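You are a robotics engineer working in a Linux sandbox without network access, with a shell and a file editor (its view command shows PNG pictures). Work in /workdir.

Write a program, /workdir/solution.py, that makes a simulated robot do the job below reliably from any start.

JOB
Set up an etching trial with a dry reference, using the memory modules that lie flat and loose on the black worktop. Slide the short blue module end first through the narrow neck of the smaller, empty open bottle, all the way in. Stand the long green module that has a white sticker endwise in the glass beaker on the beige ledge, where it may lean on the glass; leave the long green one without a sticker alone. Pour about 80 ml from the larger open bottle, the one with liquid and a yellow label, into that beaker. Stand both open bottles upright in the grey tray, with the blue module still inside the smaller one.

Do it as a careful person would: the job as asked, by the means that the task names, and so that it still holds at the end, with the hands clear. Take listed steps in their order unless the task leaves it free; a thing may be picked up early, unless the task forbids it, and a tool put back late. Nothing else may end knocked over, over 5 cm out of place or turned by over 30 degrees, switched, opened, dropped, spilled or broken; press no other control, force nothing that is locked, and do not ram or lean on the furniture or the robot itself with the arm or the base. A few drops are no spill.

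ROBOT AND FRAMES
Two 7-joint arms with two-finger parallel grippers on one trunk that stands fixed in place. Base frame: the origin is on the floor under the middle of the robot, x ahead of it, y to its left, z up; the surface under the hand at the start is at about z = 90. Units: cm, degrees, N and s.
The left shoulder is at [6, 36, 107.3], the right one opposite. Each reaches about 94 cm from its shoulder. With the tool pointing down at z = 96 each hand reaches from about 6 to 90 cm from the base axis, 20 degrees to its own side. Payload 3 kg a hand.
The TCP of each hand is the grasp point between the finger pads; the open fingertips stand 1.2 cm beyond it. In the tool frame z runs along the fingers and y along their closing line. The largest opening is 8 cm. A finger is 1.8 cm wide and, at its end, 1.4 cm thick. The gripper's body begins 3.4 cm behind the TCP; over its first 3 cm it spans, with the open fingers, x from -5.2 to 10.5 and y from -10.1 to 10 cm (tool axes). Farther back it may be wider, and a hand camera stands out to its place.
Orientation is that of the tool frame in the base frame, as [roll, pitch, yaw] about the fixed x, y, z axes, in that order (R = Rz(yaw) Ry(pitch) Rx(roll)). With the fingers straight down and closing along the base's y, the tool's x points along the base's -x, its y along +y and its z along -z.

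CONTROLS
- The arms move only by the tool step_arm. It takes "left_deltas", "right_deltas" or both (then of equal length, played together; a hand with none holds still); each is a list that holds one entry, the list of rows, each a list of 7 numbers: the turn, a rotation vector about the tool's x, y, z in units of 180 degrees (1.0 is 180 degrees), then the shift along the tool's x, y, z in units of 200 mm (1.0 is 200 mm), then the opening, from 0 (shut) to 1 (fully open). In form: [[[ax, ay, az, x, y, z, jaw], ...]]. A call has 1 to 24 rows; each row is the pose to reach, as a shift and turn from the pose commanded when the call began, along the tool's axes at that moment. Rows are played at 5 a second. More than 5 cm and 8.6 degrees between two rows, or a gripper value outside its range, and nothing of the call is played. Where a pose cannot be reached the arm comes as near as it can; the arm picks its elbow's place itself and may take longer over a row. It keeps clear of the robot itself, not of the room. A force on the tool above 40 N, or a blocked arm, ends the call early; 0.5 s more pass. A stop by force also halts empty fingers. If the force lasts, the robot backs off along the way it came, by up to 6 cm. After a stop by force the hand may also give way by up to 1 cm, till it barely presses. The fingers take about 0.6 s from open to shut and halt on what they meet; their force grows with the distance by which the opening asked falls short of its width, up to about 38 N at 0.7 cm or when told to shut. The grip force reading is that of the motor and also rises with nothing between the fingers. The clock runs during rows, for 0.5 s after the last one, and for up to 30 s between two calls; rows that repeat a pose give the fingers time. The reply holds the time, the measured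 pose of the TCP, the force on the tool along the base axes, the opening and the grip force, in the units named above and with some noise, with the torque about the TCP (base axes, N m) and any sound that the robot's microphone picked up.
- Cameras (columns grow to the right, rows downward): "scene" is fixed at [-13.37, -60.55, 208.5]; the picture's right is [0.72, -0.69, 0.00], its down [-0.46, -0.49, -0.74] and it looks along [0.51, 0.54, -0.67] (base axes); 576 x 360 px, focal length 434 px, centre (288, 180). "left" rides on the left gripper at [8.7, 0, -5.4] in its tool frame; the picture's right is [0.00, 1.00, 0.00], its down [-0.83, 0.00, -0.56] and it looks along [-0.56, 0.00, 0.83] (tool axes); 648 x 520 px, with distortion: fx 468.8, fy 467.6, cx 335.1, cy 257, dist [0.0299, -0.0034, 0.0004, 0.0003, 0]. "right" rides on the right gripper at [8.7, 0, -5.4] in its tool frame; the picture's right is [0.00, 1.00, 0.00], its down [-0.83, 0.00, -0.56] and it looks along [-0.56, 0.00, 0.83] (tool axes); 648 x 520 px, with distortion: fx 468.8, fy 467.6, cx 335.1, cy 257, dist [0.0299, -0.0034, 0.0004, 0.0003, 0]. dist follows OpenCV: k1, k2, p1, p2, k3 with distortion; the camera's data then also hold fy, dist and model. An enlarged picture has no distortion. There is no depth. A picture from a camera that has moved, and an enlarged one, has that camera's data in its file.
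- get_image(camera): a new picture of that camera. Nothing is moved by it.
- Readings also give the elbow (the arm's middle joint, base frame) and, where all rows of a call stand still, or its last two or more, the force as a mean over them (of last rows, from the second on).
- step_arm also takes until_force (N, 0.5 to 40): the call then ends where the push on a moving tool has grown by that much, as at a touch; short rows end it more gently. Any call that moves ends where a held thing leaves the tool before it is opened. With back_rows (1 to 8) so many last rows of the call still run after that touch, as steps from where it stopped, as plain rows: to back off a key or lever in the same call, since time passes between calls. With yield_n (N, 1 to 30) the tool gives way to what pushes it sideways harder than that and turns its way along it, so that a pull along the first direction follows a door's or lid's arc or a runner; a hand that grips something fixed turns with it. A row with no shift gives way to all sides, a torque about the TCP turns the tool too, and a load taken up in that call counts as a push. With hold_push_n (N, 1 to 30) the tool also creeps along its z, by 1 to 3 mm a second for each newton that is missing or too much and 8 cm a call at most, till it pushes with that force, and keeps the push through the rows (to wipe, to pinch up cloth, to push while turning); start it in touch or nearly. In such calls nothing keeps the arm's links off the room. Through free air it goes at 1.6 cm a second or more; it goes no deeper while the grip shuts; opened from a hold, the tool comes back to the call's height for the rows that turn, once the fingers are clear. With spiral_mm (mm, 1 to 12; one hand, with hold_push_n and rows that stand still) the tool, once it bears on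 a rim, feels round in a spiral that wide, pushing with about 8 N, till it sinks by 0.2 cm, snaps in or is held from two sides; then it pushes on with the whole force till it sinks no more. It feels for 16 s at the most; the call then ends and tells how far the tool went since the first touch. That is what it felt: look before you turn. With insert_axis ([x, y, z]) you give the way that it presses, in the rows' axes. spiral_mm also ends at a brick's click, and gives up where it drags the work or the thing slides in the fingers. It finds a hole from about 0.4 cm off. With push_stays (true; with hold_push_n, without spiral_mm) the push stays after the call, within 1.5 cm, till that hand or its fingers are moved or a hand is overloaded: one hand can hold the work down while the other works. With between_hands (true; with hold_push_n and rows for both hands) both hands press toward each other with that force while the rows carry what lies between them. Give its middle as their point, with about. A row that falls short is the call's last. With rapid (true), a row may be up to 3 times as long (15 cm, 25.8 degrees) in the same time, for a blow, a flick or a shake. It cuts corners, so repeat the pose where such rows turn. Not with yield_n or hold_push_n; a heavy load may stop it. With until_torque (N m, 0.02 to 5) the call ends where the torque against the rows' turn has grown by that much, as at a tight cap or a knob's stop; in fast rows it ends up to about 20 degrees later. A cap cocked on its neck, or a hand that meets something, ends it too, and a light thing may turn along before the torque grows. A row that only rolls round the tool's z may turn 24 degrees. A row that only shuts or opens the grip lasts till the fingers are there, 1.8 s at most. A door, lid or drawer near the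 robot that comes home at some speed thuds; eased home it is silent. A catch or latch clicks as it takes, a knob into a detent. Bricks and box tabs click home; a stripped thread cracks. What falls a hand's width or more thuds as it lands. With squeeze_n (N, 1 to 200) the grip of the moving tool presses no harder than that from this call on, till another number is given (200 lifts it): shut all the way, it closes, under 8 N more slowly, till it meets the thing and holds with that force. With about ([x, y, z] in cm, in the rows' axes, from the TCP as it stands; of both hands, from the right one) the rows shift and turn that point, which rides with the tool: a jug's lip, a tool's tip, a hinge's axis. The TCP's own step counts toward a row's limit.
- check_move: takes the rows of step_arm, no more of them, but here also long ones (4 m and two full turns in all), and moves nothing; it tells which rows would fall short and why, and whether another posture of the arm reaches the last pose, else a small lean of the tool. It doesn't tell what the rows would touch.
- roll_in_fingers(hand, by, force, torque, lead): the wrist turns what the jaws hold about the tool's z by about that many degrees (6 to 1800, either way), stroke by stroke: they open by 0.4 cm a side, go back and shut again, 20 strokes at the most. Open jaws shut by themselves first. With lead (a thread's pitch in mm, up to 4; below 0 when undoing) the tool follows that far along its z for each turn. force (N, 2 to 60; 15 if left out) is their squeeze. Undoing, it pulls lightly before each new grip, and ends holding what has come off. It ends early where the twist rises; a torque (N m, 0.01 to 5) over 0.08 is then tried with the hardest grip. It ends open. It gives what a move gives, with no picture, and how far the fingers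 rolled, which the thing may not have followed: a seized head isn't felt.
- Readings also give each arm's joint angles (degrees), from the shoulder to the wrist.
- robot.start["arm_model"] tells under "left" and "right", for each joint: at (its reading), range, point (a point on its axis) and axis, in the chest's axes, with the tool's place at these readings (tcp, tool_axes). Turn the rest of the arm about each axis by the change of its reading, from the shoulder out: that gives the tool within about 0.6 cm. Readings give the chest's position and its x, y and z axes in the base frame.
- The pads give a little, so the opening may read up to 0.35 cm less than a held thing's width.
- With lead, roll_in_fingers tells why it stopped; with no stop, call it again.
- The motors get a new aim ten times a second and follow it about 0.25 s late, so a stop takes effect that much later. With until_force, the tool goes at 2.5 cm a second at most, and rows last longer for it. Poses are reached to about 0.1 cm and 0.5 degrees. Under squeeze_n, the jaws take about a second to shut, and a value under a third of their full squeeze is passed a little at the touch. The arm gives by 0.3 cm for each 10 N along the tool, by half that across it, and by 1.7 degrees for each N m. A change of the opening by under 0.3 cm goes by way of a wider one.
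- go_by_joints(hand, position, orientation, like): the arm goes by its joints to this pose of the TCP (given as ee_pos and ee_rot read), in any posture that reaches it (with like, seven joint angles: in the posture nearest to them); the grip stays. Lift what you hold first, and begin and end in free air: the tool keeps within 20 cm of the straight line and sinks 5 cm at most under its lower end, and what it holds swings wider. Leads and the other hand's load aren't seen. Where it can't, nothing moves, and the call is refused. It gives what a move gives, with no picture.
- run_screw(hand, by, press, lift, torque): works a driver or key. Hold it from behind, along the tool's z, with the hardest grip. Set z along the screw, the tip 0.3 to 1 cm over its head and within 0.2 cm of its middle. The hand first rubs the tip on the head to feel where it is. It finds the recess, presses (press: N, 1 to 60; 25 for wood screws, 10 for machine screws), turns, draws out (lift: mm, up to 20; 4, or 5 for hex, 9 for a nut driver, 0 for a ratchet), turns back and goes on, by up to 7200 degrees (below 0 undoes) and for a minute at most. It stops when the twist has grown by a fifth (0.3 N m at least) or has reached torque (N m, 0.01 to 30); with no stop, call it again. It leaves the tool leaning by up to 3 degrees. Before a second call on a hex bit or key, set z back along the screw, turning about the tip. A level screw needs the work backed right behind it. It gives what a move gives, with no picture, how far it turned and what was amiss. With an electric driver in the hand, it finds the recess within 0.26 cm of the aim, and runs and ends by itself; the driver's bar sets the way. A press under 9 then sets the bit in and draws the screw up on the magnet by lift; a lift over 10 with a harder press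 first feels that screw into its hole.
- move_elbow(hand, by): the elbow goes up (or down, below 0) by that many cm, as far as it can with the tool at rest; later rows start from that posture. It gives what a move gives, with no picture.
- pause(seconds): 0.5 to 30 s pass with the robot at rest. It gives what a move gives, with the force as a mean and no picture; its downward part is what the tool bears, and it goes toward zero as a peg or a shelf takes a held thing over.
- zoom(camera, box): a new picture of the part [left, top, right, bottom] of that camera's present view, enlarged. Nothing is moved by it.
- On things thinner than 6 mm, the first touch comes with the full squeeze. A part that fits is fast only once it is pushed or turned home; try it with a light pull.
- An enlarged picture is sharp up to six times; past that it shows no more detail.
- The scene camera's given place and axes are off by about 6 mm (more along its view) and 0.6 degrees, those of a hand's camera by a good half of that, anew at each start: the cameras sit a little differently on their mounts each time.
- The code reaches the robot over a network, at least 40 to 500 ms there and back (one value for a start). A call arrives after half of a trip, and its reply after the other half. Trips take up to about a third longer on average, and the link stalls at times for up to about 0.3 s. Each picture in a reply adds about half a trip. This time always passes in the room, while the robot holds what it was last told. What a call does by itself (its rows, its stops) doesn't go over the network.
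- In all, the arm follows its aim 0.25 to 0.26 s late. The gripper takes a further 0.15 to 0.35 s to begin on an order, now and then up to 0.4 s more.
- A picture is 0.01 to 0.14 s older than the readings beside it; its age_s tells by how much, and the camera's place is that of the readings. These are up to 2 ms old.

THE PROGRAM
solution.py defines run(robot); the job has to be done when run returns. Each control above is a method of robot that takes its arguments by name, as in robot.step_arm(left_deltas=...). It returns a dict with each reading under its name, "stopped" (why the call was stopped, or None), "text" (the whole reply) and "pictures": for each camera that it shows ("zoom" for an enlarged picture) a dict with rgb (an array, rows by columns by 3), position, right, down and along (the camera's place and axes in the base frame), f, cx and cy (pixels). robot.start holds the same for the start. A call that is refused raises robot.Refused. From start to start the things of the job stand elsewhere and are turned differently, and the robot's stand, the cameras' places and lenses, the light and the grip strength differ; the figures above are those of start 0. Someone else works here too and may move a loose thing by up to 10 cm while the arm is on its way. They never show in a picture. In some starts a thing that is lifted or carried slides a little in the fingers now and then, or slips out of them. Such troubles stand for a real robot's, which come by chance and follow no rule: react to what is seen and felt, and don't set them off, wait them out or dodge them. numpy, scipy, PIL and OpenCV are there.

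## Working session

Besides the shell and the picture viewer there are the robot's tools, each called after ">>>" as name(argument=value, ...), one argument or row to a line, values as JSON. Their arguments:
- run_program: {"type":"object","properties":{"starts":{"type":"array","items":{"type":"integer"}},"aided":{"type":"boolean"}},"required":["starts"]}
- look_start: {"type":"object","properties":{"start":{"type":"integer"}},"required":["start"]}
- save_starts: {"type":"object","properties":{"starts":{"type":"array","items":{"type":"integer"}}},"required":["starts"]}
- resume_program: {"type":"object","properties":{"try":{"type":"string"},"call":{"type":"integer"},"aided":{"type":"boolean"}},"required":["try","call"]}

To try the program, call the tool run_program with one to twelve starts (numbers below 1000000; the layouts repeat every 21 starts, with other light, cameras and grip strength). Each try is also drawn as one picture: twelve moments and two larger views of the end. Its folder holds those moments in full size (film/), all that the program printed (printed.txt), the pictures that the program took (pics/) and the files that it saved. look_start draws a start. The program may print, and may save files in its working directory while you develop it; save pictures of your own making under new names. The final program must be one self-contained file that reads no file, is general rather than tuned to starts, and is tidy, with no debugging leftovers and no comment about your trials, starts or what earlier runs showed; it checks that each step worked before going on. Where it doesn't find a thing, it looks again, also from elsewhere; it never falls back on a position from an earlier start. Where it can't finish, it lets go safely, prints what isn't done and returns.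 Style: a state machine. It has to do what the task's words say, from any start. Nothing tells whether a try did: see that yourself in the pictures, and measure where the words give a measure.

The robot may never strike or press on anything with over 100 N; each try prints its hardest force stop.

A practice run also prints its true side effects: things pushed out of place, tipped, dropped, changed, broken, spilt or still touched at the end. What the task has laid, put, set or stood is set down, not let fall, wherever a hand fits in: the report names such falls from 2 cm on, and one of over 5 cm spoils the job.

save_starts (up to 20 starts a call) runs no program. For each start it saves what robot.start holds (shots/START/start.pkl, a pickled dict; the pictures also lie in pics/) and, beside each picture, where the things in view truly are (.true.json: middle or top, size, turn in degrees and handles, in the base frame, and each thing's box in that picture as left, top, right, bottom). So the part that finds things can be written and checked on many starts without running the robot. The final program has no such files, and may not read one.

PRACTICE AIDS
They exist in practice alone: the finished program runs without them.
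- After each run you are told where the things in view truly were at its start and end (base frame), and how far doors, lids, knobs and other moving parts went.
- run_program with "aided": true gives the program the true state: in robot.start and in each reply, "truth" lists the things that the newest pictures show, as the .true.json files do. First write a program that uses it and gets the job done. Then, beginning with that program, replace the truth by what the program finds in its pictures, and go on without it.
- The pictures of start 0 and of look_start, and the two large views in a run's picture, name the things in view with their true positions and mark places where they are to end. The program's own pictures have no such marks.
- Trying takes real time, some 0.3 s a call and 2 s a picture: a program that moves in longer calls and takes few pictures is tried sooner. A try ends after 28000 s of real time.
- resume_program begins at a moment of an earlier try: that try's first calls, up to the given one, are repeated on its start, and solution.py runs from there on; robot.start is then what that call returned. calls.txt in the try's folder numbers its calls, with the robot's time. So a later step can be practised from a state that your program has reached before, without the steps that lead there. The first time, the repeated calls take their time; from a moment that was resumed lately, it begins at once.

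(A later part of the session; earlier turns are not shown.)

```bash
cd /workdir; sed -n 331,642p src/e_job.py
```

```text
                if least < plan.cost + 1 + rank / 2:
                    break
                thing = self.room.things.pop(name)
                onward = self.placing_plan(arm, plan.postures[-1], Grip(name, inverse(plan.poses[-1]) @ thing))
                self.room.things[name], arm.claimed = thing, arm.claimed[:0]
                if onward:
                    choices.append((plan.cost + onward.cost, arm, plan))
                    least = min(least, choices[-1][0])
        for _, arm, plan in sorted(choices, key=lambda choice: choice[0]):
            if arm.start_on(plan):
                arm.asked_opening = opening
                return arm, plan.option
        raise Trouble(f"there is no way to take the {name}")

    def placing_plan(self, arm, posture, grip):
        """The best way to bring a held thing to the step's target while the other hand can watch, or None."""
        target, options = self.step.target, self.placing_options(grip, arm.chain.tool(posture))
        if grip.name in MODULES:
            plans = arm.plans(options, tool_balls(MODULES[grip.name][1], grip), [target])
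        else:
            plans = arm.carry_plans(posture, options, grip)
        for plan in islice(plans, 4):
            arm.claim(plan)
            if self.step.use is State.INSERT or any(arm.other.plans(
                    view_options(arm.other, target, self.room.things[target]), arm.other.balls())):
                return plan
        return None

    def approach(self):
        """Plan the held thing's way, bring a module over the target, and aim the other camera. Returns arm and plan."""
        arm = self.holder
        arm.other.park()
        if arm.grip.name in MODULES:
            arm.rise()
        self.watch_grip(arm)
        plan = self.placing_plan(arm, arm.posture, arm.grip)
        if self.step.use is State.STOW and arm.holds_body() and (not plan or plan.cost > AWKWARD):
            raise PoorGrip("the large bottle is better carried to the tray by its neck")
        if not plan or (arm.grip.name in MODULES and not arm.start_on(plan)):
            self.bad_grasps.append(arm.origin @ inverse(arm.first_grip.pose))
            raise PoorGrip(f"there is no way to the {self.step.target} with this grasp")
        if self.step.use is not State.INSERT:
            self.observe(arm.other)
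        return arm, plan

    def placing_options(self, grip, tool):
        use = self.step.use
        if use is State.INSERT:
            return insertion_options(self.room, grip)
        if use is State.STAND:
            return standing_options(self.room, grip, bearing(self.room.place("beaker") - self.left.chain.shoulder))
        if use is State.POUR:
            return pour_options(self.room, grip, tool)
        return setting_options(grip, tool, tray_spots(self.room, grip.name), OVER_RIM - 0.2)

    def carry(self, arm, plan):
        """Carry a bottle while the other hand's camera watches the target.

        Returns the target's correction; None if the bottle has swung in the fingers, which calls for a new plan.
        """
        target, planned = self.step.target, arm.grip
        shift = self.watch(arm.other, target)
        path = densify([arm.T] + plan.poses, 1, 4)[1:]
        for leg in np.array_split(path, int(np.ceil(len(path) / 18))):
            arm.follow([shifted(T, shift) for T in leg], speed=6, turn_rate=20)
            self.watch_grip(arm)
            shift = shift + self.watch(arm.other, target)
        return shift if gap(planned.pose, arm.grip.pose)[1] < 2.5 else None

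    def set_down(self, arm, poses, opening):
        """Lower what is held till it stands, let go and draw the fingers off."""
        if poses:
            arm.follow(poses, speed=4, until_force=4)
        if not arm.feel(UP * (TABLE - 1.5 - (arm.T @ arm.grip.pose)[2, 3]), 2.5):
            raise Trouble(f"the {arm.grip.name} found nothing to stand on")
        arm.release(opening)
        arm.follow([shifted(arm.T, UP * 4)], speed=4)

    def let_go(self, arm):
        """Open the fingers that a thing has slipped from; it is expected below them."""
        name, T = arm.grip.name, arm.T @ arm.grip.pose
        arm.grip, self.room.things[name] = None, T
        if arm.opening > 2:   # a bottle that has slid down may hang by its neck
            arm.feel(UP * (TABLE - T[2, 3]), 2.5)
        arm.set_opening(MODULE_OPENING if name in MODULES else FULL_OPENING)
        if not self.was_left_in_glass():
            self.room.things[name] = pose(arm.origin[:3, :3], (*T[:2, 3], arm.origin[2, 3]))

    def raise_hands(self):
        """Open a hand that has lost its load, and get both out from among the things."""
        for arm in self.arms:
            if arm.has_lost_grip():
                self.let_go(arm)
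            arm.rise()

    def put_back(self, arm):
        """Set what an arm holds down where it was taken from or, a bottle, on a free spot of the ledge."""
        if arm.grip.name in MODULES:
            way = arm.go([Option(0, [shifted(arm.origin @ inverse(arm.grip.pose), UP * 2)])])
        else:
            foot = (arm.T @ arm.grip.pose)[:3, 3]
            below = np.array([*foot[:2], TABLE])
            spots = [arm.origin[:3, 3], below] + [below + heading(a) * 10 for a in range(0, 360, 45)]
            spots = [(np.linalg.norm(spot - below) / 10, spot) for spot in spots
                     if 5 < self.room.corner[0] - spot[0] < LEDGE_DEPTH - 5]
            options = setting_options(arm.grip, arm.T, spots, max(2.5, foot[2] - TABLE))
            way = next(arm.carry_plans(arm.posture, options, arm.grip), None)
        if not way:
            raise Trouble(f"there is no way to put the {arm.grip.name} back")
        arm.follow(way.poses, speed=4, turn_rate=20, until_force=5)
        self.set_down(arm, [], min(FULL_OPENING, arm.opening + 3))
        arm.rise()

    # ---- states

    def orient(self):
        """Find how each camera sits on its hand, and where the hood is."""
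        views = []
        for x, y in ((40, 24), (38, 34), (46, 14), (40, 4)):
            for arm in self.arms:
                if arm.lens is None:
                    calibrate(arm)
            if all(arm.lens for arm in self.arms):
                views += [take_view(arm) for arm in self.arms]
                corner = find_corner(views)
                if corner is not None:
                    self.room.corner, self.oriented = corner, True
                    return State.SURVEY
            for arm in self.arms:
                self.hover(arm, x, y * arm.outwards)
        raise Trouble("the ledge was not found")

    def survey(self):
        """See where everything is now; search for what the next step needs."""
        if self.holder:
            self.search(self.step.target)
            return self.step.use
        names = {"tray", *GLASS, self.step.thing} | ({"plain"} if self.step.thing == "green" else set())
        for name in self.note_all(names, self.overview()):
            if name in (self.step.thing, self.step.target) or (name in GLASS and name not in self.room.things):
                self.search(name)
        return self.step.pick

    def pick_module(self):
        name = self.step.thing
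        module, options = self.room.things[name], []
        for end, tilt in product((1, -1), range(25, 51, 5)):
            grasp = module_grasp(name, module, end, tilt)
            cost = abs(tilt - 45) / 10 + crowding(self.room, grasp)
            options.append(Option(cost, [shifted(grasp, UP * 10), grasp], (end, tilt)))
        arm, option = self.reach_for(options, MODULE_OPENING)
        for height in (3, 0.6):
            self.look_again(name, take_view(arm))
            arm.follow([shifted(module_grasp(name, self.room.things[name], *option.note), UP * height)])
        if not arm.feel(-UP * 1.4, 2.0, 0.04):
            raise Trouble(f"nothing was felt beside the {name} module")
        arm.take(name, MODULES[name][1])
        arm.follow([shifted(arm.T, UP * 2)], speed=2)
        arm.grip = find_module_in_hand(arm, take_view(arm))
        return self.step.use

    def insert(self):
        """Line the module's end up with the neck in the hand's own camera, and slide it in."""
        arm, (_, option, *_) = self.approach()
        arm.follow(option.poses[:1])
        for look in range(10):
            view = take_view(arm)
            arm.grip = find_module_in_hand(arm, view)
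            if look:   # the first look is from too high up to show the neck
                self.look_again("sample", view, find_neck)
            aim = end_down(arm.grip, self.room.place("sample") + UP * (GLASS["sample"].height + 1.2), option.note)
            error = (aim - arm.T)[:3, 3] @ (arm.T @ arm.grip.pose)[:3, :3]
            print("  error", error, gap(aim, arm.T)[1])
            if (np.abs(error) < (0.3, 0.07, 0.25)).all() and gap(aim, arm.T)[1] < 2:
                arm.feel(-UP * 6.5, 1.5, 0.06)
                if aim[2, 3] - arm.T[2, 3] > 4.9:
                    break
                arm.follow([shifted(arm.T, UP * (aim - arm.T)[2, 3])], speed=3)
            else:
                arm.follow([aim], speed=3, until_force=4)
        else:
            raise Trouble("the blue module does not go through the neck")
        arm.release(MODULE_OPENING)
        arm.follow([shifted(arm.T, UP * 3)], speed=3)
        return State.CONFIRM

    def stand(self):
        """Lower the module onto the beaker's floor, already leaning, while the other hand watches the beaker."""
        arm, plan = self.approach()
        way, shift = [T @ arm.grip.pose for T in plan.option.poses], np.zeros(3)
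        for leg in (way[:1], way[1:2], way[2:]):
            arm.grip = find_module_in_hand(arm, take_view(arm))
            shift = shift + self.watch(arm.other, "beaker")
            arm.follow([shifted(T, shift) @ inverse(arm.grip.pose) for T in leg], speed=4, until_force=4)
        self.set_down(arm, [], MODULE_OPENING)
        return State.CONFIRM

    def confirm(self):
        """See that the module stands in its glass, from other places if need be; else go and look for it."""
        name, glass = self.step.thing, self.step.target
        expected = on_floor(name, self.room.things[name])
        arm = min(self.arms, key=lambda arm: gap(arm.T, expected)[0])
        pivots = [expected[:3, 3] + share * (expected[:3, 3] - foot_of(name, expected)) for share in (-0.3, 0.45)]
        view = take_view(arm)
        arm.rise()
        for more_views in (True, True, True, False):
            T = follow_module(name, view, expected, pivots, np.arange(-1, 1.1, 0.5))
            if T is not None and stands_in(self.room, name, T, glass):
                self.room.things[name] = T
                if glass in BOTTLES:
                    del self.room.things[name]
                return self.step_done()
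            self.room.poor_views.append(view.position)
            if more_views and arm.go(view_options(arm, name, expected)):
                view = close_view(arm, name, expected)
        print(f"The {name} module is not seen standing in the {glass}.")
        return State.SURVEY

    def pick_bottle(self):
        name, to_pour = self.step.thing, self.step.use is State.POUR
        arm, option = self.reach_for(bottle_grasps(name, self.room.place(name), to_pour), FULL_OPENING)
        arm.follow(option.poses[:1])
        shift = self.look_again(name, take_view(arm))
        arm.follow([shifted(option.poses[1], shift)], speed=4)
        shift = shift + self.look_again(name, take_view(arm))
        arm.follow([shifted(T, shift) for T in option.poses[1:]], speed=4, until_force=4)
        arm.take(name, 2 * (GLASS[name].radius if to_pour else GLASS[name].neck))
        arm.follow([shifted(arm.T, UP * 2)], speed=2)
        arm.check_grip()
        return self.step.use

    def pour(self):
        """Tilt in steps, and weigh after each what has left the bottle."""
        if self.full_weight is None:
            weight = np.mean([self.holder.weigh(30) for _ in range(2)])
            self.watch_grip(self.holder)   # a bottle that has slid down may have stood on the ledge
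            self.full_weight = weight
        arm, plan = self.approach()
        if self.carry(arm, plan) is None:
            return State.POUR

        def tilted(*tilts):
            return [pour_pose(arm.grip, self.room.place("beaker"), *plan.option.note, tilt) for tilt in tilts]

        try:
            arm.follow(tilted(0, 30, 50, 70), speed=6, turn_rate=15)
            tilt = 86.5
            while tilt < 98:
                arm.grip = find_bottle_in_hand(arm, take_view(arm)) or arm.grip
                self.watch(arm.other, "beaker")
                arm.follow(tilted(tilt), turn_rate=8)
                arm.weigh(5)
                self.poured = (self.full_weight - arm.weigh(30)) / NEWTONS_PER_ML
                print(f"At {tilt:.1f} degrees {self.poured:.0f} ml have been poured.")
                if self.poured > POUR_ML - 6:
                    break
                tilt += min(POUR_ML - self.poured, 45) / ML_PER_DEGREE
        finally:
            reached = np.degrees(np.arccos(min(1, (arm.T @ arm.grip.pose)[2, 2])))
            arm.follow(tilted(*(tilt for tilt in (80, 70, 50, 30, 0) if tilt <= reached)), speed=8, turn_rate=20)
        if self.poured <= POUR_ML - 6:
            raise Trouble(f"only {self.poured:.0f} ml came out")
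        return self.step_done()

    def stow(self):
        name = self.step.thing
        arm, plan = self.approach()
        shift = self.carry(arm, plan)
        if shift is None:
            return State.STOW
        self.set_down(arm, [shifted(T, shift) for T in plan.option.poses], FULL_OPENING)
        arm.rise()
        self.look_again(name, take_view(arm))
        if not in_tray(self.room, name):
            raise Trouble(f"the {name} bottle does not stand in the tray")
        return self.step_done()

    def check(self):
        """With the hands clear, see that it all still holds."""
        for name in self.note_all({"tray", *GLASS}, self.overview()):
            self.search(name)
        self.todo = [step for step in STEPS if step.use is State.STOW and not in_tray(self.room, step.thing)]
        if self.todo:
            raise Trouble("a bottle is no longer in the tray")
        print("The job is done.")
        return State.DONE

    def regrip(self):
        self.put_back(self.holder)
        return State.SURVEY

    def recover(self):
        self.raise_hands()
        if not self.oriented:
            return State.ORIENT
        if not self.todo:
            return State.CHECK
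        return State.CONFIRM if self.was_left_in_glass() else State.SURVEY

    def give_up(self):
        try:
            self.raise_hands()
            if self.holder:
                self.put_back(self.holder)
        except Trouble as trouble:
            print(f"The hand could not be emptied: {trouble}")
        print("Not done:", "; ".join(step.words for step in self.todo) or "the last check")
        return State.DONE


def run(robot):
    Job(robot).run()
```

```bash
cd /workdir; grep -n -v -E '^  (still|find|module|error)' runs/027_start348/log.txt | sed -n '/81 ml/,$p' | head -120 | cut -c1-220; ls runs/027_start348 runs/027_start348/film
```

```text
212:At 91.0 degrees 81 ml have been poured.
213:  148 step l  t 471.9  [38.49, 25.17, 99.74] F [0.8, 0.0, -2.3] open 7.11 q [-19, 9, 19, 129, 28, 106, 23]  
214:Done: 80 ml into the beaker.
215:== stow real 1372
216:  149 go_b r  t 475.5  [38.26, -12.83, 127.37] F [-0.1, 0.5, -0.3] open 8.0 q [-3, -24, 19, 113, 32, 105, 33] dev 1 
217:  150 go_b r  t 477.1  [28.15, -18.77, 141.45] F [-0.3, -0.6, -0.6] open 8.0 q [-12, -34, 27, 91, 9, 129, 65] dev 0 
218:  151 go_b r  t 479.0  [29.55, -42.85, 139.17] F [-0.3, 0.6, -0.6] open 8.0 q [-51, -36, 22, 98, 0, 131, 66] dev 1 
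219:  152 go_b r  t 480.8  [33.03, -68.18, 127.26] F [0.1, 0.1, 0.5] open 8.0 q [-31, -25, -15, 113, -6, 91, 91] dev 0 
220:  153 get_image left
221:  held 0.80 [-0.05 -0.06  0.04]
222:STOW: the large bottle is better carried to the tray by its neck
223:== regrip real 1414
224:  154 step l {'until_force': 5} t 497.2  [38.01, 25.36, 99.63] F [0.1, 0.2, -2.8] open 7.11 q [-23, -3, 14, 144, 47, 95, 29]  
225:  155 step l {'until_force': 2.5} t 502.7  [38.01, 25.47, 97.21] F [0.0, -1.0, -2.4] open 7.11 q [-23, 1, 14, 144, 47, 92, 27]  
226:  156 step l {'until_force': 2.5} t 504.3 STOP stopped in row 5 (left hand): the force on the tool changed by as much as was asked; the commanded pose now lies on the row's line, as far along as the tool got [37.99, 
227:  157 step l  t 505.9  [37.99, 25.28, 97.0] F [-1.1, -0.7, 0.7] open 8.01 q [-22, 1, 14, 145, 47, 92, 27]  
228:  158 step l  t 507.8  [38.06, 25.28, 101.05] F [0.1, 0.8, 0.4] open 8.01 q [-22, -4, 13, 144, 47, 97, 30]  
229:  159 step l  t 509.4  [37.95, 25.32, 109.57] F [-1.0, 0.0, -0.9] open 8.01 q [-23, -14, 11, 140, 49, 107, 38]  
230:== survey real 1481
231:  160 go_b l  t 511.2  [42.06, 26.9, 125.24] F [0.0, 0.2, -0.6] open 8.01 q [-53, -21, 41, 109, 36, 124, 15] dev 4 
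232:  161 go_b l  t 513.1  [44.11, 23.26, 132.72] F [0.0, 0.5, 0.2] open 8.01 q [-91, -31, 75, 76, 25, 143, -12] dev 1 
233:  162 go_b r  t 517.0  [26.49, -22.42, 140.05] F [0.0, -0.3, 0.3] open 8.0 q [-47, -45, 29, 95, 26, 143, 57] dev 2 
234:  163 go_b r  t 518.6  [38.19, -20.42, 131.8] F [0.0, -0.6, -0.4] open 8.0 q [-62, -25, 59, 90, 26, 140, 34] dev 3 
235:  164 go_b r  t 520.3  [44.19, -20.77, 132.76] F [-0.7, -0.1, 0.0] open 8.0 q [-90, -27, 80, 75, 26, 142, -3] dev 2 
236:  165 get_image left
237:  166 get_image right
242:== pick_bottle real 1505
243:  167 go_b l  t 525.3  [45.19, 45.84, 130.78] F [-0.4, 0.9, -0.7] open 8.01 q [-93, -33, 54, 95, 20, 118, -18] dev 2 
244:  168 go_b l  t 527.1  [32.92, 68.19, 127.29] F [0.5, 0.8, 0.6] open 8.01 q [-83, -27, 24, 113, 11, 92, -15] dev 4 
245:  169 go_b r  t 538.3  [34.84, -25.91, 131.53] F [0.9, -0.2, -0.8] open 8.0 q [-46, -32, 56, 101, -11, 132, 28] dev 0 
246:  170 go_b r  t 540.2  [22.12, -40.07, 155.46] F [0.9, -0.4, 0.2] open 8.0 q [-43, -46, 19, 84, -19, 120, 45] dev 0 
247:  171 go_b r  t 541.9  [32.99, -68.12, 127.32] F [-0.4, 0.3, -0.7] open 8.0 q [-48, -24, -1, 113, 0, 90, 40] dev 2 
248:  172 go_b l  t 574.4  [43.72, 47.2, 117.74] F [0.7, -0.6, 0.3] open 8.01 q [-49, -28, 23, 127, 16, 88, 6] dev 3 
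249:  173 go_b l  t 576.1  [39.33, 25.54, 108.74] F [0.6, 0.4, -0.3] open 8.01 q [-20, -30, 26, 140, 23, 85, 26] dev 1 
250:  174 step l  t 577.1  [39.36, 25.61, 108.65] F [-0.5, -0.4, 0.0] open 8.01 q [-19, -29, 26, 140, 23, 85, 26]  
251:  175 get_image left
252:  near etchant 0.92 [-0.08  0.01 -0.04]
253:  176 step l  t 579.4  [37.5, 24.5, 106.65] F [-0.1, -0.1, -1.0] open 8.01 q [-18, -32, 27, 145, 25, 82, 26]  
254:  177 get_image left
255:  near etchant 0.86 [-0.   -0.05  0.01]
256:  178 step l {'until_force': 4} t 582.4  [37.74, 24.51, 102.65] F [0.2, -1.0, -0.2] open 8.01 q [-18, -29, 29, 149, 26, 76, 26]  
257:  179 step l  t 584.0  [37.76, 24.59, 102.89] F [-1.6, 0.8, 5.4] open 4.04 q [-18, -29, 29, 148, 26, 76, 26]  
258:  180 step l  t 585.8  [37.62, 24.51, 104.67] F [0.3, -0.3, -1.9] open 4.04 q [-17, -30, 28, 147, 25, 79, 26]  
259:== stow real 1793
260:  181 go_b r  t 591.1  [31.58, -64.53, 131.27] F [-1.0, 0.3, 0.6] open 8.0 q [-20, -28, -20, 108, -6, 101, 43] dev 0 
261:  182 go_b r  t 593.3  [31.7, -40.33, 151.73] F [-0.4, 0.5, -0.1] open 8.0 q [-8, -37, -9, 88, 18, 113, 64] dev 0 
262:  183 go_b r  t 595.1  [9.09, -3.48, 148.12] F [-0.5, 1.1, -0.1] open 8.0 q [28, -23, 28, 72, 24, 131, 70] dev 0 
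263:  184 zoom right
264:  near tray 0.94 [0.63 0.41 0.01]
265:  185 step l  t 600.0 STOP stopped in row 16 (left hand): the held thing left the tool; the commanded pose is now the measured one [48.11, 13.77, 106.17] F [0.0, 1.0, -0.3] open 0.02 q [-16, -6, 37, 124, 20, 75, 43] 
266:STOW: the left arm stopped: stopped in row 16 (left hand): the held thing left the tool; the commanded pose is now the measured one
267:== recover real 1843
268:  186 step l  t 601.9  [48.1, 13.78, 106.17] F [0.5, -0.5, 0.2] open 7.97 q [-16, -6, 37, 124, 20, 75, 43]  
269:  187 step l  t 602.9  [48.1, 13.77, 107.26] F [0.6, -0.4, -0.4] open 7.97 q [-16, -6, 37, 123, 20, 77, 43]  
270:== survey real 1847
271:  188 go_b r  t 604.4  [17.13, -8.93, 139.61] F [0.9, -0.3, -0.1] open 8.0 q [25, -22, 21, 88, 20, 139, 55] dev 0 
272:  189 go_b r  t 606.5  [36.17, -13.35, 133.13] F [0.3, 0.4, 0.5] open 8.0 q [18, -3, 9, 83, 18, 138, 38] dev 2 
273:  190 go_b r  t 607.7  [44.06, -20.83, 132.68] F [0.1, -0.2, 0.7] open 8.0 q [12, 0, 3, 78, 12, 134, 22] dev 1 
274:  191 go_b l  t 609.8  [48.58, 21.66, 124.59] F [-0.8, 0.0, 0.4] open 7.97 q [-56, -19, 58, 100, 22, 109, 14] dev 1 
275:  192 go_b l  t 611.6  [44.14, 23.27, 132.74] F [0.1, 0.0, -0.2] open 7.97 q [-92, -31, 75, 76, 25, 143, -12] dev 1 
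276:  193 get_image right
277:  194 get_image left
279:  195 zoom left
282:  196 zoom left
286:== pick_bottle real 1897
287:  197 go_b l  t 624.2  [42.93, 36.03, 128.07] F [0.1, 0.5, -0.7] open 7.97 q [-73, -23, 53, 98, 19, 128, -15] dev 4 
288:  198 go_b l  t 625.9  [32.94, 68.17, 127.34] F [0.0, 0.0, -0.4] open 7.97 q [-83, -27, 25, 113, 11, 92, -16] dev 4 
289:  199 go_b r  t 627.9  [38.84, -13.63, 131.29] F [0.6, -0.2, 0.3] open 8.0 q [4, -5, 17, 89, 24, 130, 40] dev 0 
290:  200 go_b r  t 630.0  [31.63, -10.85, 134.02] F [0.8, -0.2, 0.1] open 8.0 q [0, -20, 21, 98, 32, 126, 57] dev 2 
291:  201 go_b r  t 631.2  [21.94, -11.52, 144.53] F [0.6, 0.0, -1.2] open 8.0 q [9, -29, 20, 85, 23, 131, 67] dev 0 
292:  202 go_b r  t 633.1  [27.55, -52.86, 153.7] F [0.0, -0.4, -0.1] open 8.0 q [-20, -27, -6, 72, -10, 124, 67] dev 0 
293:  203 go_b r  t 635.1  [32.99, -68.11, 127.33] F [0.6, -0.1, 0.3] open 8.0 q [-50, -24, 0, 113, 0, 90, 85] dev 0 
294:  204 go_b l  t 661.6  [49.95, 45.58, 118.13] F [0.0, 0.4, 0.3] open 7.97 q [-41, -22, 25, 124, 10, 77, -13] dev 0 
295:  205 go_b l  t 664.4  [47.03, 15.83, 108.74] F [0.4, 0.0, 0.1] open 7.97 q [0, -18, 24, 134, 8, 63, -10] dev 1 
296:  206 step l  t 665.5  [47.01, 15.83, 108.66] F [-0.2, -0.3, 0.7] open 7.97 q [0, -18, 24, 134, 8, 62, -10]  
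297:  207 get_image left
298:  near etchant 0.84 [ 0.05 -0.   -0.01]
299:  208 step l  t 667.5  [45.28, 16.73, 106.75] F [0.4, -0.8, 1.0] open 7.97 q [1, -20, 24, 139, 9, 60, -11]  
300:  209 get_image left
301:  near etchant 0.76 [-0.11 -0.02 -0.02]
302:  210 step l {'until_force': 4} t 670.6  [45.2, 16.74, 102.72] F [-0.4, 0.1, -0.6] open 7.97 q [1, -17, 24, 143, 9, 54, -11]  
303:  211 step l  t 672.9  [45.22, 16.74, 102.77] F [-0.4, -0.2, 0.1] open 4.09 q [1, -17, 24, 143, 9, 54, -11]  
304:  212 step l  t 674.8  [45.24, 16.84, 104.66] F [-0.6, 0.1, -2.6] open 4.09 q [2, -19, 24, 141, 9, 57, -12]  
305:== stow real 1991
306:  213 go_b r  t 678.7  [24.62, -40.06, 146.16] F [-0.2, -0.3, -0.5] open 8.0 q [-24, -42, 2, 93, 7, 129, 41] dev 0 
307:  214 go_b r  t 680.2  [22.9, -25.95, 146.93] F [0.6, 0.0, 0.2] open 8.0 q [1, -41, 4, 91, 18, 130, 43] dev 0 
308:  215 go_b r  t 681.8  [12.47, -15.93, 147.95] F [0.6, -1.2, 0.4] open 8.0 q [26, -40, 8, 90, 28, 132, 46] dev 1 
309:  216 zoom right
310:  near tray 0.94 [0.68 0.42 0.05]
311:  217 step l  t 686.5  [47.92, 2.66, 106.28] F [1.0, -0.3, -3.5] open 4.09 q [5, -2, 33, 122, 2, 60, 7]  
312:  218 zoom right
313:  near tray 0.93 [ 0.01 -0.03  0.03]
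314:  219 step l  t 691.0  [44.65, -4.96, 107.04] F [1.1, 0.4, -2.1] open 4.09 q [11, 3, 36, 115, -2, 62, 18]  
315:  220 zoom right
316:  near tray 0.94 [-0.01  0.01  0.02]
317:  221 step l  t 695.5  [32.03, 0.53, 107.35] F [0.5, 0.3, -2.5] open 4.09 q [15, -23, 36, 138, 16, 62, 11]  
318:  222 zoom right
319:  near tray 0.90 [-0.03 -0.04  0.01]
320:  223 step l {'until_force': 4} t 698.3  [31.77, 0.57, 105.29] F [-0.8, 0.8, -2.9] open 4.09 q [15, -22, 37, 140, 16, 59, 11]  
321:  224 step l {'until_force': 2.5} t 703.7 STOP stopped in row 24 (left hand): the force on the tool changed by as much as was asked; the commanded pose now lies on the row's line, as far along as the tool got [31.82,
322:  225 step l  t 705.3  [31.82, 0.58, 103.16] F [-0.2, 0.6, -0.2] open 7.98 q [15, -20, 38, 142, 16, 55, 12]  
323:  226 step l  t 707.2  [31.85, 0.61, 107.19] F [0.4, -0.8, -0.4] open 7.98 q [15, -23, 36, 138, 16, 62, 11]  
324:  227 get_image left
325:  near etchant 0.79 [ 0.18 -0.22  0.12]
326:Done: the large bottle into the tray.
327:== survey real 2068
328:  228 go_b l  t 709.3  [38.7, 5.63, 115.19] F [-0.2, -0.2, 0.4] open 7.98 q [-12, -25, 46, 123, 18, 82, 5] dev 0 
329:  229 go_b l  t 710.8  [42.53, 11.7, 122.13] F [-0.5, 0.6, -0.7] open 7.98 q [-35, -25, 54, 108, 19, 102, 2] dev 3 
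330:  230 go_b l  t 712.4  [44.03, 17.63, 127.93] F [0.1, -0.2, 0.2] open 7.98 q [-61, -26, 65, 92, 21, 121, -3] dev 3 
331:  231 go_b l  t 714.0  [44.1, 23.27, 132.66] F [-0.3, 0.4, -0.1] open 7.98 q [-92, -31, 75, 76, 25, 143, -12] dev 1 
332:  232 go_b r  t 716.0  [31.39, -16.54, 130.69] F [0.9, 0.5, -0.1] open 8.0 q [9, -17, 8, 104, 30, 133, 2] dev 1 
333:  233 go_b r  t 717.6  [44.16, -20.8, 132.71] F [-0.5, 1.4, 0.2] open 8.0 q [7, 1, 9, 78, 12, 134, 22] dev 7 
334:  234 get_image left
335:  235 get_image right
337:  236 zoom left
342:== pick_bottle real 2101
343:  237 go_b l  t 727.7  [44.06, 45.93, 129.97] F [1.1, 0.3, 0.1] open 7.98 q [-86, -30, 50, 98, 19, 117, -14] dev 1 
344:  238 go_b l  t 729.2  [32.97, 68.22, 127.3] F [0.1, 0.2, 0.8] open 7.98 q [-90, -28, 29, 113, 14, 92, -18] dev 2 
345:  239 go_b r  t 731.9  [37.59, -17.91, 124.95] F [0.4, 0.1, 0.4] open 8.0 q [9, -2, 11, 96, 16, 136, 43] dev 28 
346:  240 go_b r  t 734.3  [29.68, -16.76, 117.24] F [0.2, 0.1, -0.5] open 8.0 q [-44, -5, 69, 115, 20, 138, 62] dev 0 
runs/027_start348:
calls.txt
film
film.png
log.txt
pics
printed.txt
solution.py
v

runs/027_start348/film:
00_0s.png
01_38s.png
02_62s.png
03_102s.png
04_135s.png
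05_198s.png
06_277s.png
07_466s.png
08_607s.png
09_862s.png
10_1009s.png
11_1163s.png
```

```bash
cd /workdir; grep -n -v -E '^  (still|module|error)' runs/027_start348/log.txt | sed -n '/^346:/,$p' | head -90 | cut -c1-220; ls runs/027_start348/v | grep png | tail -40 | tr '\n' ' '
```

```text
346:  240 go_b r  t 734.3  [29.68, -16.76, 117.24] F [0.2, 0.1, -0.5] open 8.0 q [-44, -5, 69, 115, 20, 138, 62] dev 0 
347:  241 go_b r  t 736.0  [33.4, -22.49, 129.86] F [0.0, -0.2, -0.4] open 8.0 q [-24, -22, 40, 101, 3, 135, 52] dev 1 
348:  242 go_b r  t 737.8  [23.97, -34.42, 149.32] F [0.4, 0.8, 0.0] open 8.0 q [-6, -40, 12, 87, -14, 131, 39] dev 1 
349:  243 go_b r  t 739.4  [32.52, -55.03, 151.31] F [-1.4, -0.5, 0.6] open 8.0 q [-35, -32, 3, 86, -6, 104, 60] dev 0 
350:  244 go_b r  t 741.0  [32.97, -68.15, 127.28] F [-0.8, -0.5, 0.0] open 8.0 q [-50, -24, 0, 114, 0, 90, 85] dev 0 
351:  245 go_b r  t 767.7  [26.24, -52.28, 159.84] F [0.2, -0.4, 0.4] open 8.0 q [-29, -32, -6, 71, 2, 112, 49] dev 1 
352:  246 go_b r  t 769.4  [37.82, -32.85, 169.77] F [-0.6, 0.0, -0.2] open 8.0 q [-3, -27, 9, 65, -12, 88, 46] dev 1 
353:  247 go_b r  t 771.1  [27.41, -7.33, 179.71] F [-0.3, -0.6, 0.4] open 8.0 q [22, -22, 25, 59, -26, 65, 44] dev 2 
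354:  248 go_b r  t 773.2  [48.77, -14.07, 144.1] F [-0.4, -0.7, 0.9] open 8.0 q [20, -25, 11, 102, -21, 72, 2] dev 1 
355:  249 go_b r  t 775.2  [39.77, -31.63, 107.26] F [0.1, -0.3, 0.1] open 8.0 q [15, -28, 0, 145, -14, 78, -40] dev 0 
356:  250 step r  t 776.4  [39.71, -31.73, 104.29] F [0.7, 0.4, -0.3] open 8.0 q [15, -27, -1, 148, -15, 73, -39]  
357:  251 get_image right
358:  near sample 0.88 [-0.09 -0.23  0.03]
359:  252 step r  t 778.6  [38.77, -33.64, 102.35] F [-0.6, 0.8, 0.2] open 8.0 q [14, -28, -2, 152, -17, 70, -40]  
360:  253 get_image right
361:  near sample 0.90 [-0.01 -0.    0.05]
362:  254 step r {'until_force': 4} t 781.7  [38.68, -33.58, 98.56] F [-1.2, 0.0, -0.4] open 8.0 q [14, -25, -2, 156, -18, 63, -38]  
363:  255 step r  t 783.3  [38.69, -33.58, 98.57] F [-0.2, -0.6, 0.5] open 4.02 q [14, -25, -2, 156, -18, 63, -38]  
364:  256 step r  t 785.1  [38.59, -33.58, 100.51] F [0.0, 0.2, -1.0] open 3.97 q [14, -27, -2, 154, -17, 67, -39]  
365:== stow real 2191
366:  257 go_b l  t 788.7  [42.26, 36.51, 126.79] F [1.0, -0.4, -0.5] open 7.98 q [-53, -27, 30, 110, 27, 115, -14] dev 4 
367:  258 go_b l  t 790.4  [26.37, 11.65, 130.7] F [0.4, 0.8, 0.2] open 7.98 q [-21, -26, 35, 108, 42, 140, -12] dev 3 
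368:  259 go_b l  t 791.9  [21.81, 18.03, 147.36] F [-0.2, 0.7, 0.4] open 7.98 q [-21, -35, 17, 86, 44, 146, 14] dev 3 
369:  260 zoom left
370:  near tray 0.96 [-0.17  0.07 -0.05]
371:  261 step r  t 796.1  [41.02, -21.03, 101.74] F [0.3, 0.5, -1.6] open 3.97 q [19, -14, 7, 140, -6, 72, -20]  
372:  262 zoom left
373:  near tray 0.96 [ 0.1   0.02 -0.04]
374:  263 step r  t 800.5  [41.48, -9.37, 102.52] F [0.1, -0.5, -1.4] open 3.97 q [23, -3, 13, 127, 1, 76, 0]  
375:  264 zoom left
376:  near tray 0.97 [-0.01 -0.01 -0.04]
377:  265 step r  t 804.7  [28.79, -7.83, 102.92] F [0.3, -1.3, -0.7] open 3.97 q [29, -19, 18, 142, 11, 76, 11]  
378:  266 zoom left
379:  near tray 0.77 [-6.28  2.97 -0.01]
380:STOW: the tray has been moved
381:== recover real 2232
382:== survey real 2232
383:  267 go_b l  t 809.1  [26.79, 20.11, 136.14] F [0.7, 0.7, 0.6] open 7.98 q [13, -12, 11, 93, 18, 156, 13] dev 0 
384:  268 go_b l  t 810.7  [44.06, 11.44, 129.51] F [0.1, -0.5, 0.2] open 7.98 q [-9, 0, 20, 95, 49, 123, 10] dev 5 
385:  269 go_b l  t 812.0  [42.07, 8.07, 111.22] F [0.8, -0.2, 0.5] open 7.98 q [-1, 17, 23, 103, 38, 119, 25] dev 0 
386:  270 get_image left
388:== stow real 2247
389:  271 go_b l  t 815.8  [44.85, 30.63, 119.67] F [0.1, -0.5, -0.3] open 7.98 q [1, -16, -1, 116, 13, 102, 3] dev 1 
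390:  272 go_b l  t 818.2  [33.04, 68.16, 127.28] F [0.1, 0.3, 0.6] open 7.98 q [-6, -29, -32, 113, -15, 93, -35] dev 1 
391:  273 go_b l  t 822.1  [42.44, 33.44, 130.05] F [-0.2, -0.8, -0.9] open 7.98 q [36, -28, -18, 110, -17, 107, -20] dev 0 
392:  274 go_b l  t 824.2  [11.04, 17.22, 147.68] F [-0.1, 0.3, 0.1] open 7.98 q [80, -33, 6, 84, -17, 139, -16] dev 4 
393:  275 zoom left
394:  near tray 0.85 [ 0.13  0.3  -0.04]
395:  276 step r  t 828.0  [20.85, -3.31, 102.87] F [0.1, 0.6, -1.5] open 3.97 q [35, -22, 25, 144, 18, 75, 19]  
396:  277 zoom left
397:  near tray 0.50 [-1.47 10.2  -0.01]
398:STOW: the tray is not where it was
399:== recover real 2286
400:== survey real 2286
401:  278 go_b l  t 832.5  [32.43, 11.01, 138.53] F [-0.2, -0.3, 0.2] open 7.98 q [42, 8, -5, 62, 13, 158, -1] dev 6 
402:  279 go_b l  t 835.0  [43.42, 8.87, 130.34] F [-0.2, 0.0, 0.6] open 7.98 q [18, 13, 1, 74, 41, 138, 37] dev 1 
403:  280 get_image left
405:  281 go_b l  t 841.0  [34.78, 32.01, 133.11] F [-0.3, -0.7, 0.5] open 7.98 q [16, -13, -22, 100, 28, 145, 14] dev 0 
406:  282 go_b l  t 843.1  [28.09, 37.55, 138.17] F [-1.1, 0.1, -0.1] open 7.98 q [15, -29, -27, 102, 27, 143, -2] dev 0 
407:  283 get_image left
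409:  284 zoom left
410:  find tray 0.52 0.49 [ 57.86 -28.21]
411:  285 zoom left
412:  find tray 0.52 0.48 [ 57.94 -29.56]
413:  286 go_b l  t 850.3  [40.6, 19.81, 129.56] F [0.5, 0.0, 0.6] open 7.98 q [2, -21, 0, 113, 42, 112, 47] dev 0 
414:  287 go_b l  t 852.2  [47.47, 6.89, 116.59] F [1.3, -0.4, -0.3] open 7.98 q [-10, -12, 26, 124, 57, 80, 97] dev 2 
415:  288 get_image left
417:  289 zoom left
418:  find tray 0.62 0.61 [ 63.1  -10.58]
419:  290 zoom left
420:  find tray 0.62 0.62 [ 63.1  -11.87]
421:  291 go_b l  t 860.2  [51.27, -4.19, 113.89] F [-0.5, 0.1, 0.3] open 7.98 q [-14, 7, 47, 109, 41, 66, 81] dev 1 
422:  292 go_b l  t 861.8  [53.86, -16.06, 126.04] F [0.2, 0.3, 0.6] open 7.98 q [-19, 27, 72, 91, 26, 50, 63] dev 2 
423:  293 go_b l  t 863.3  [42.13, -16.51, 117.45] F [0.1, -0.5, 0.0] open 7.98 q [-6, 35, 68, 85, 9, 81, 48] dev 2 
424:  294 get_image left
426:  295 zoom left
427:  find tray 0.81 0.72 [ 58.53 -30.41]
428:  296 zoom left
429:  find tray 0.64 0.70 [ 58.53 -31.19]
430:  297 go_b l  t 869.5  [60.65, 13.93, 122.74] F [-0.1, -0.6, -0.1] open 7.98 q [-16, 2, 30, 97, 28, 79, 46] dev 2 
431:  298 go_b l  t 871.7  [43.35, 35.89, 115.96] F [-0.1, -0.4, -1.3] open 7.98 q [-6, -20, -16, 133, 42, 98, 70] dev 1 
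432:  299 get_image left
434:  300 go_b l  t 876.5  [47.49, 56.97, 116.6] F [-0.3, 0.9, -0.5] open 7.98 q [-19, 10, -22, 95, 29, 120, 61] dev 0 
435:  301 get_image left
437:  302 zoom left
438:  find tray 0.61 0.60 [63.03 48.7 ]
439:  303 zoom left
440:  find tray 0.61 0.60 [63.03 48.65]
441:  304 zoom left
442:  find tray 0.60 0.60 [63.03 43.41]
329_survey_lz.png 330_survey_lz.png 334_survey_l.png 335_survey_lz.png 336_survey_lz.png 337_survey_lz.png 341_survey_l.png 342_survey_lz.png 343_survey_lz.png 344_survey_lz.png 346_survey_l.png 347_survey_lz.png 348_survey_lz.png 349_survey_lz.png 352_survey_l.png 353_survey_lz.png 354_survey_lz.png 355_survey_lz.png 358_survey_l.png 364_survey_l.png 365_survey_lz.png 366_survey_lz.png 367_survey_lz.png 370_survey_l.png 371_survey_lz.png 372_survey_lz.png 373_survey_lz.png 378_survey_l.png 379_survey_lz.png 380_survey_lz.png 381_survey_lz.png 398_survey_l.png 399_survey_lz.png 413_survey_r.png 414_survey_l.png 415_survey_lz.png 416_survey_lz.png 431_survey_l.png 432_survey_r.png 433_survey_lz.png 
```

View /workdir/runs/027_start348/film.png

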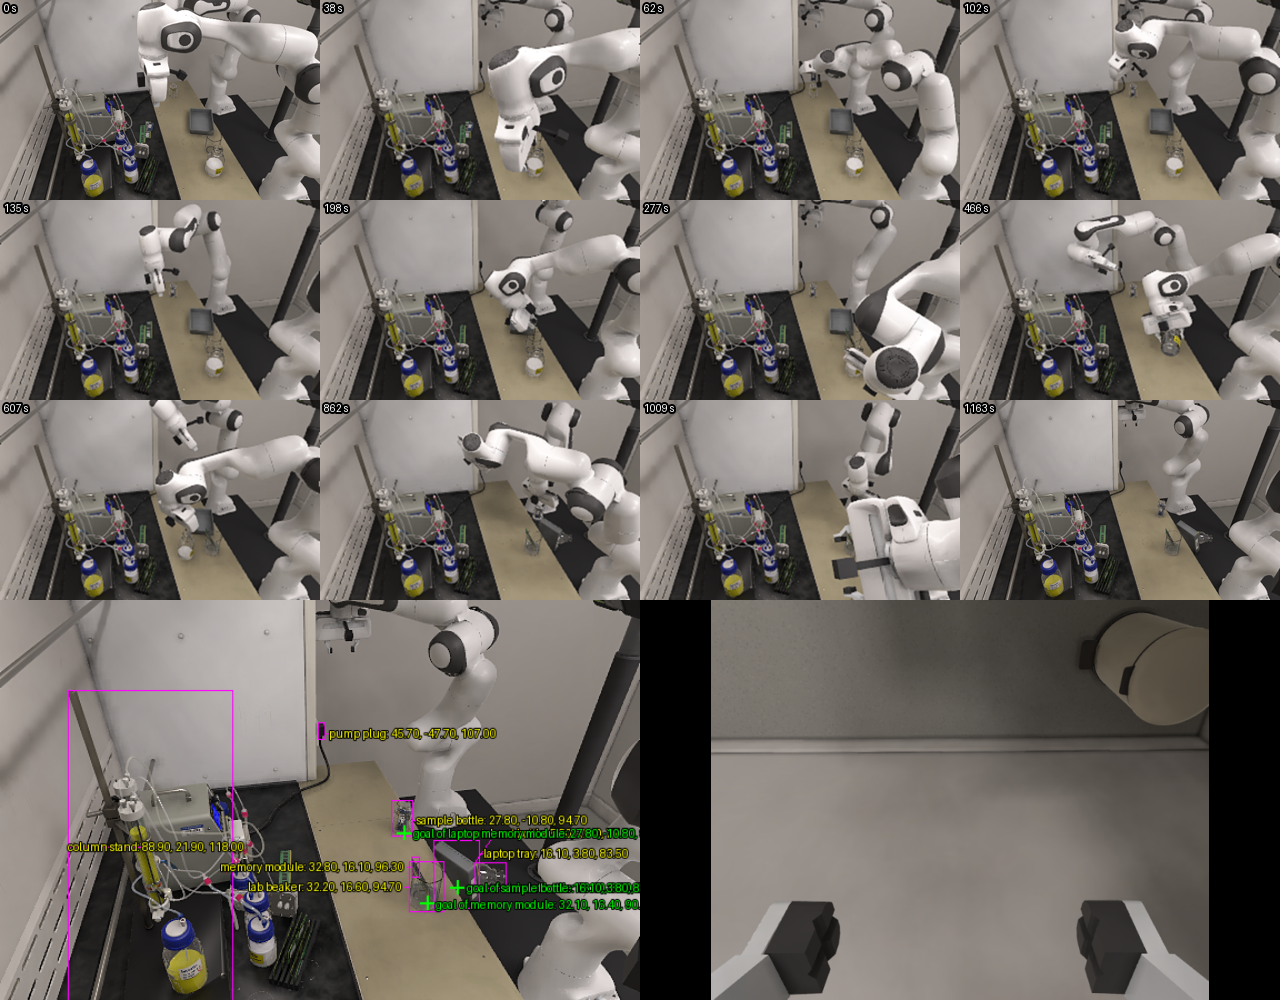

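```bash
cd /workdir; cat dev/mont.py | head -30; ls runs/027_start348/v | grep png | awk -F_ '$1>=216 && $1<=283' | tr '\n' ' '; python - <<'E'
from PIL import Image
import glob
fs=[glob.glob(f'/workdir/runs/027_start348/v/{n}_*.png')[0] for n in (222,227,260,262,264,266,270,275,277)]
ims=[Image.open(f).convert('RGB').resize((520,417)) for f in fs]
W=Image.new('RGB',(520*3,417*3))
for i,im in enumerate(ims): W.paste(im,((i%3)*520,(i//3)*417))
W.save('/workdir/viz/m348.png')
E
```

```text
import cv2,numpy as np,sys
def mont(files,cols,out,scale=1.0,labels=None):
    ims=[cv2.imread(f) if isinstance(f,str) else f for f in files]
    h=max(i.shape[0] for i in ims); w=max(i.shape[1] for i in ims)
    rows=(len(ims)+cols-1)//cols
    M=np.zeros((rows*h,cols*w,3),np.uint8)
    for k,i in enumerate(ims):
        i=i.copy()
        if labels: cv2.putText(i,str(labels[k]),(5,20),0,0.7,(0,0,255),2)
        M[k//cols*h:k//cols*h+i.shape[0],k%cols*w:k%cols*w+i.shape[1]]=i
    if scale!=1: M=cv2.resize(M,None,fx=scale,fy=scale,interpolation=cv2.INTER_AREA if scale<1 else cv2.INTER_CUBIC)
    cv2.imwrite(out,M)
if __name__=='__main__':
    for c in ['left','right','scene']:
        for j,r in enumerate([range(0,6),range(6,12),range(12,18),range(18,24)]):
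            mont([f'shots/{s}/pics/000_{c}.png' for s in r],3,f'viz/{c}{j}.png',1,list(r))
216_stow_rz.png 218_stow_rz.png 220_stow_rz.png 222_stow_rz.png 227_stow_l.png 234_survey_l.png 235_survey_r.png 236_survey_lz.png 251_pick_bottle_r.png 253_pick_bottle_r.png 260_stow_lz.png 262_stow_lz.png 264_stow_lz.png 266_stow_lz.png 270_survey_l.png 275_stow_lz.png 277_stow_lz.png 280_survey_l.png 283_survey_l.png 
```

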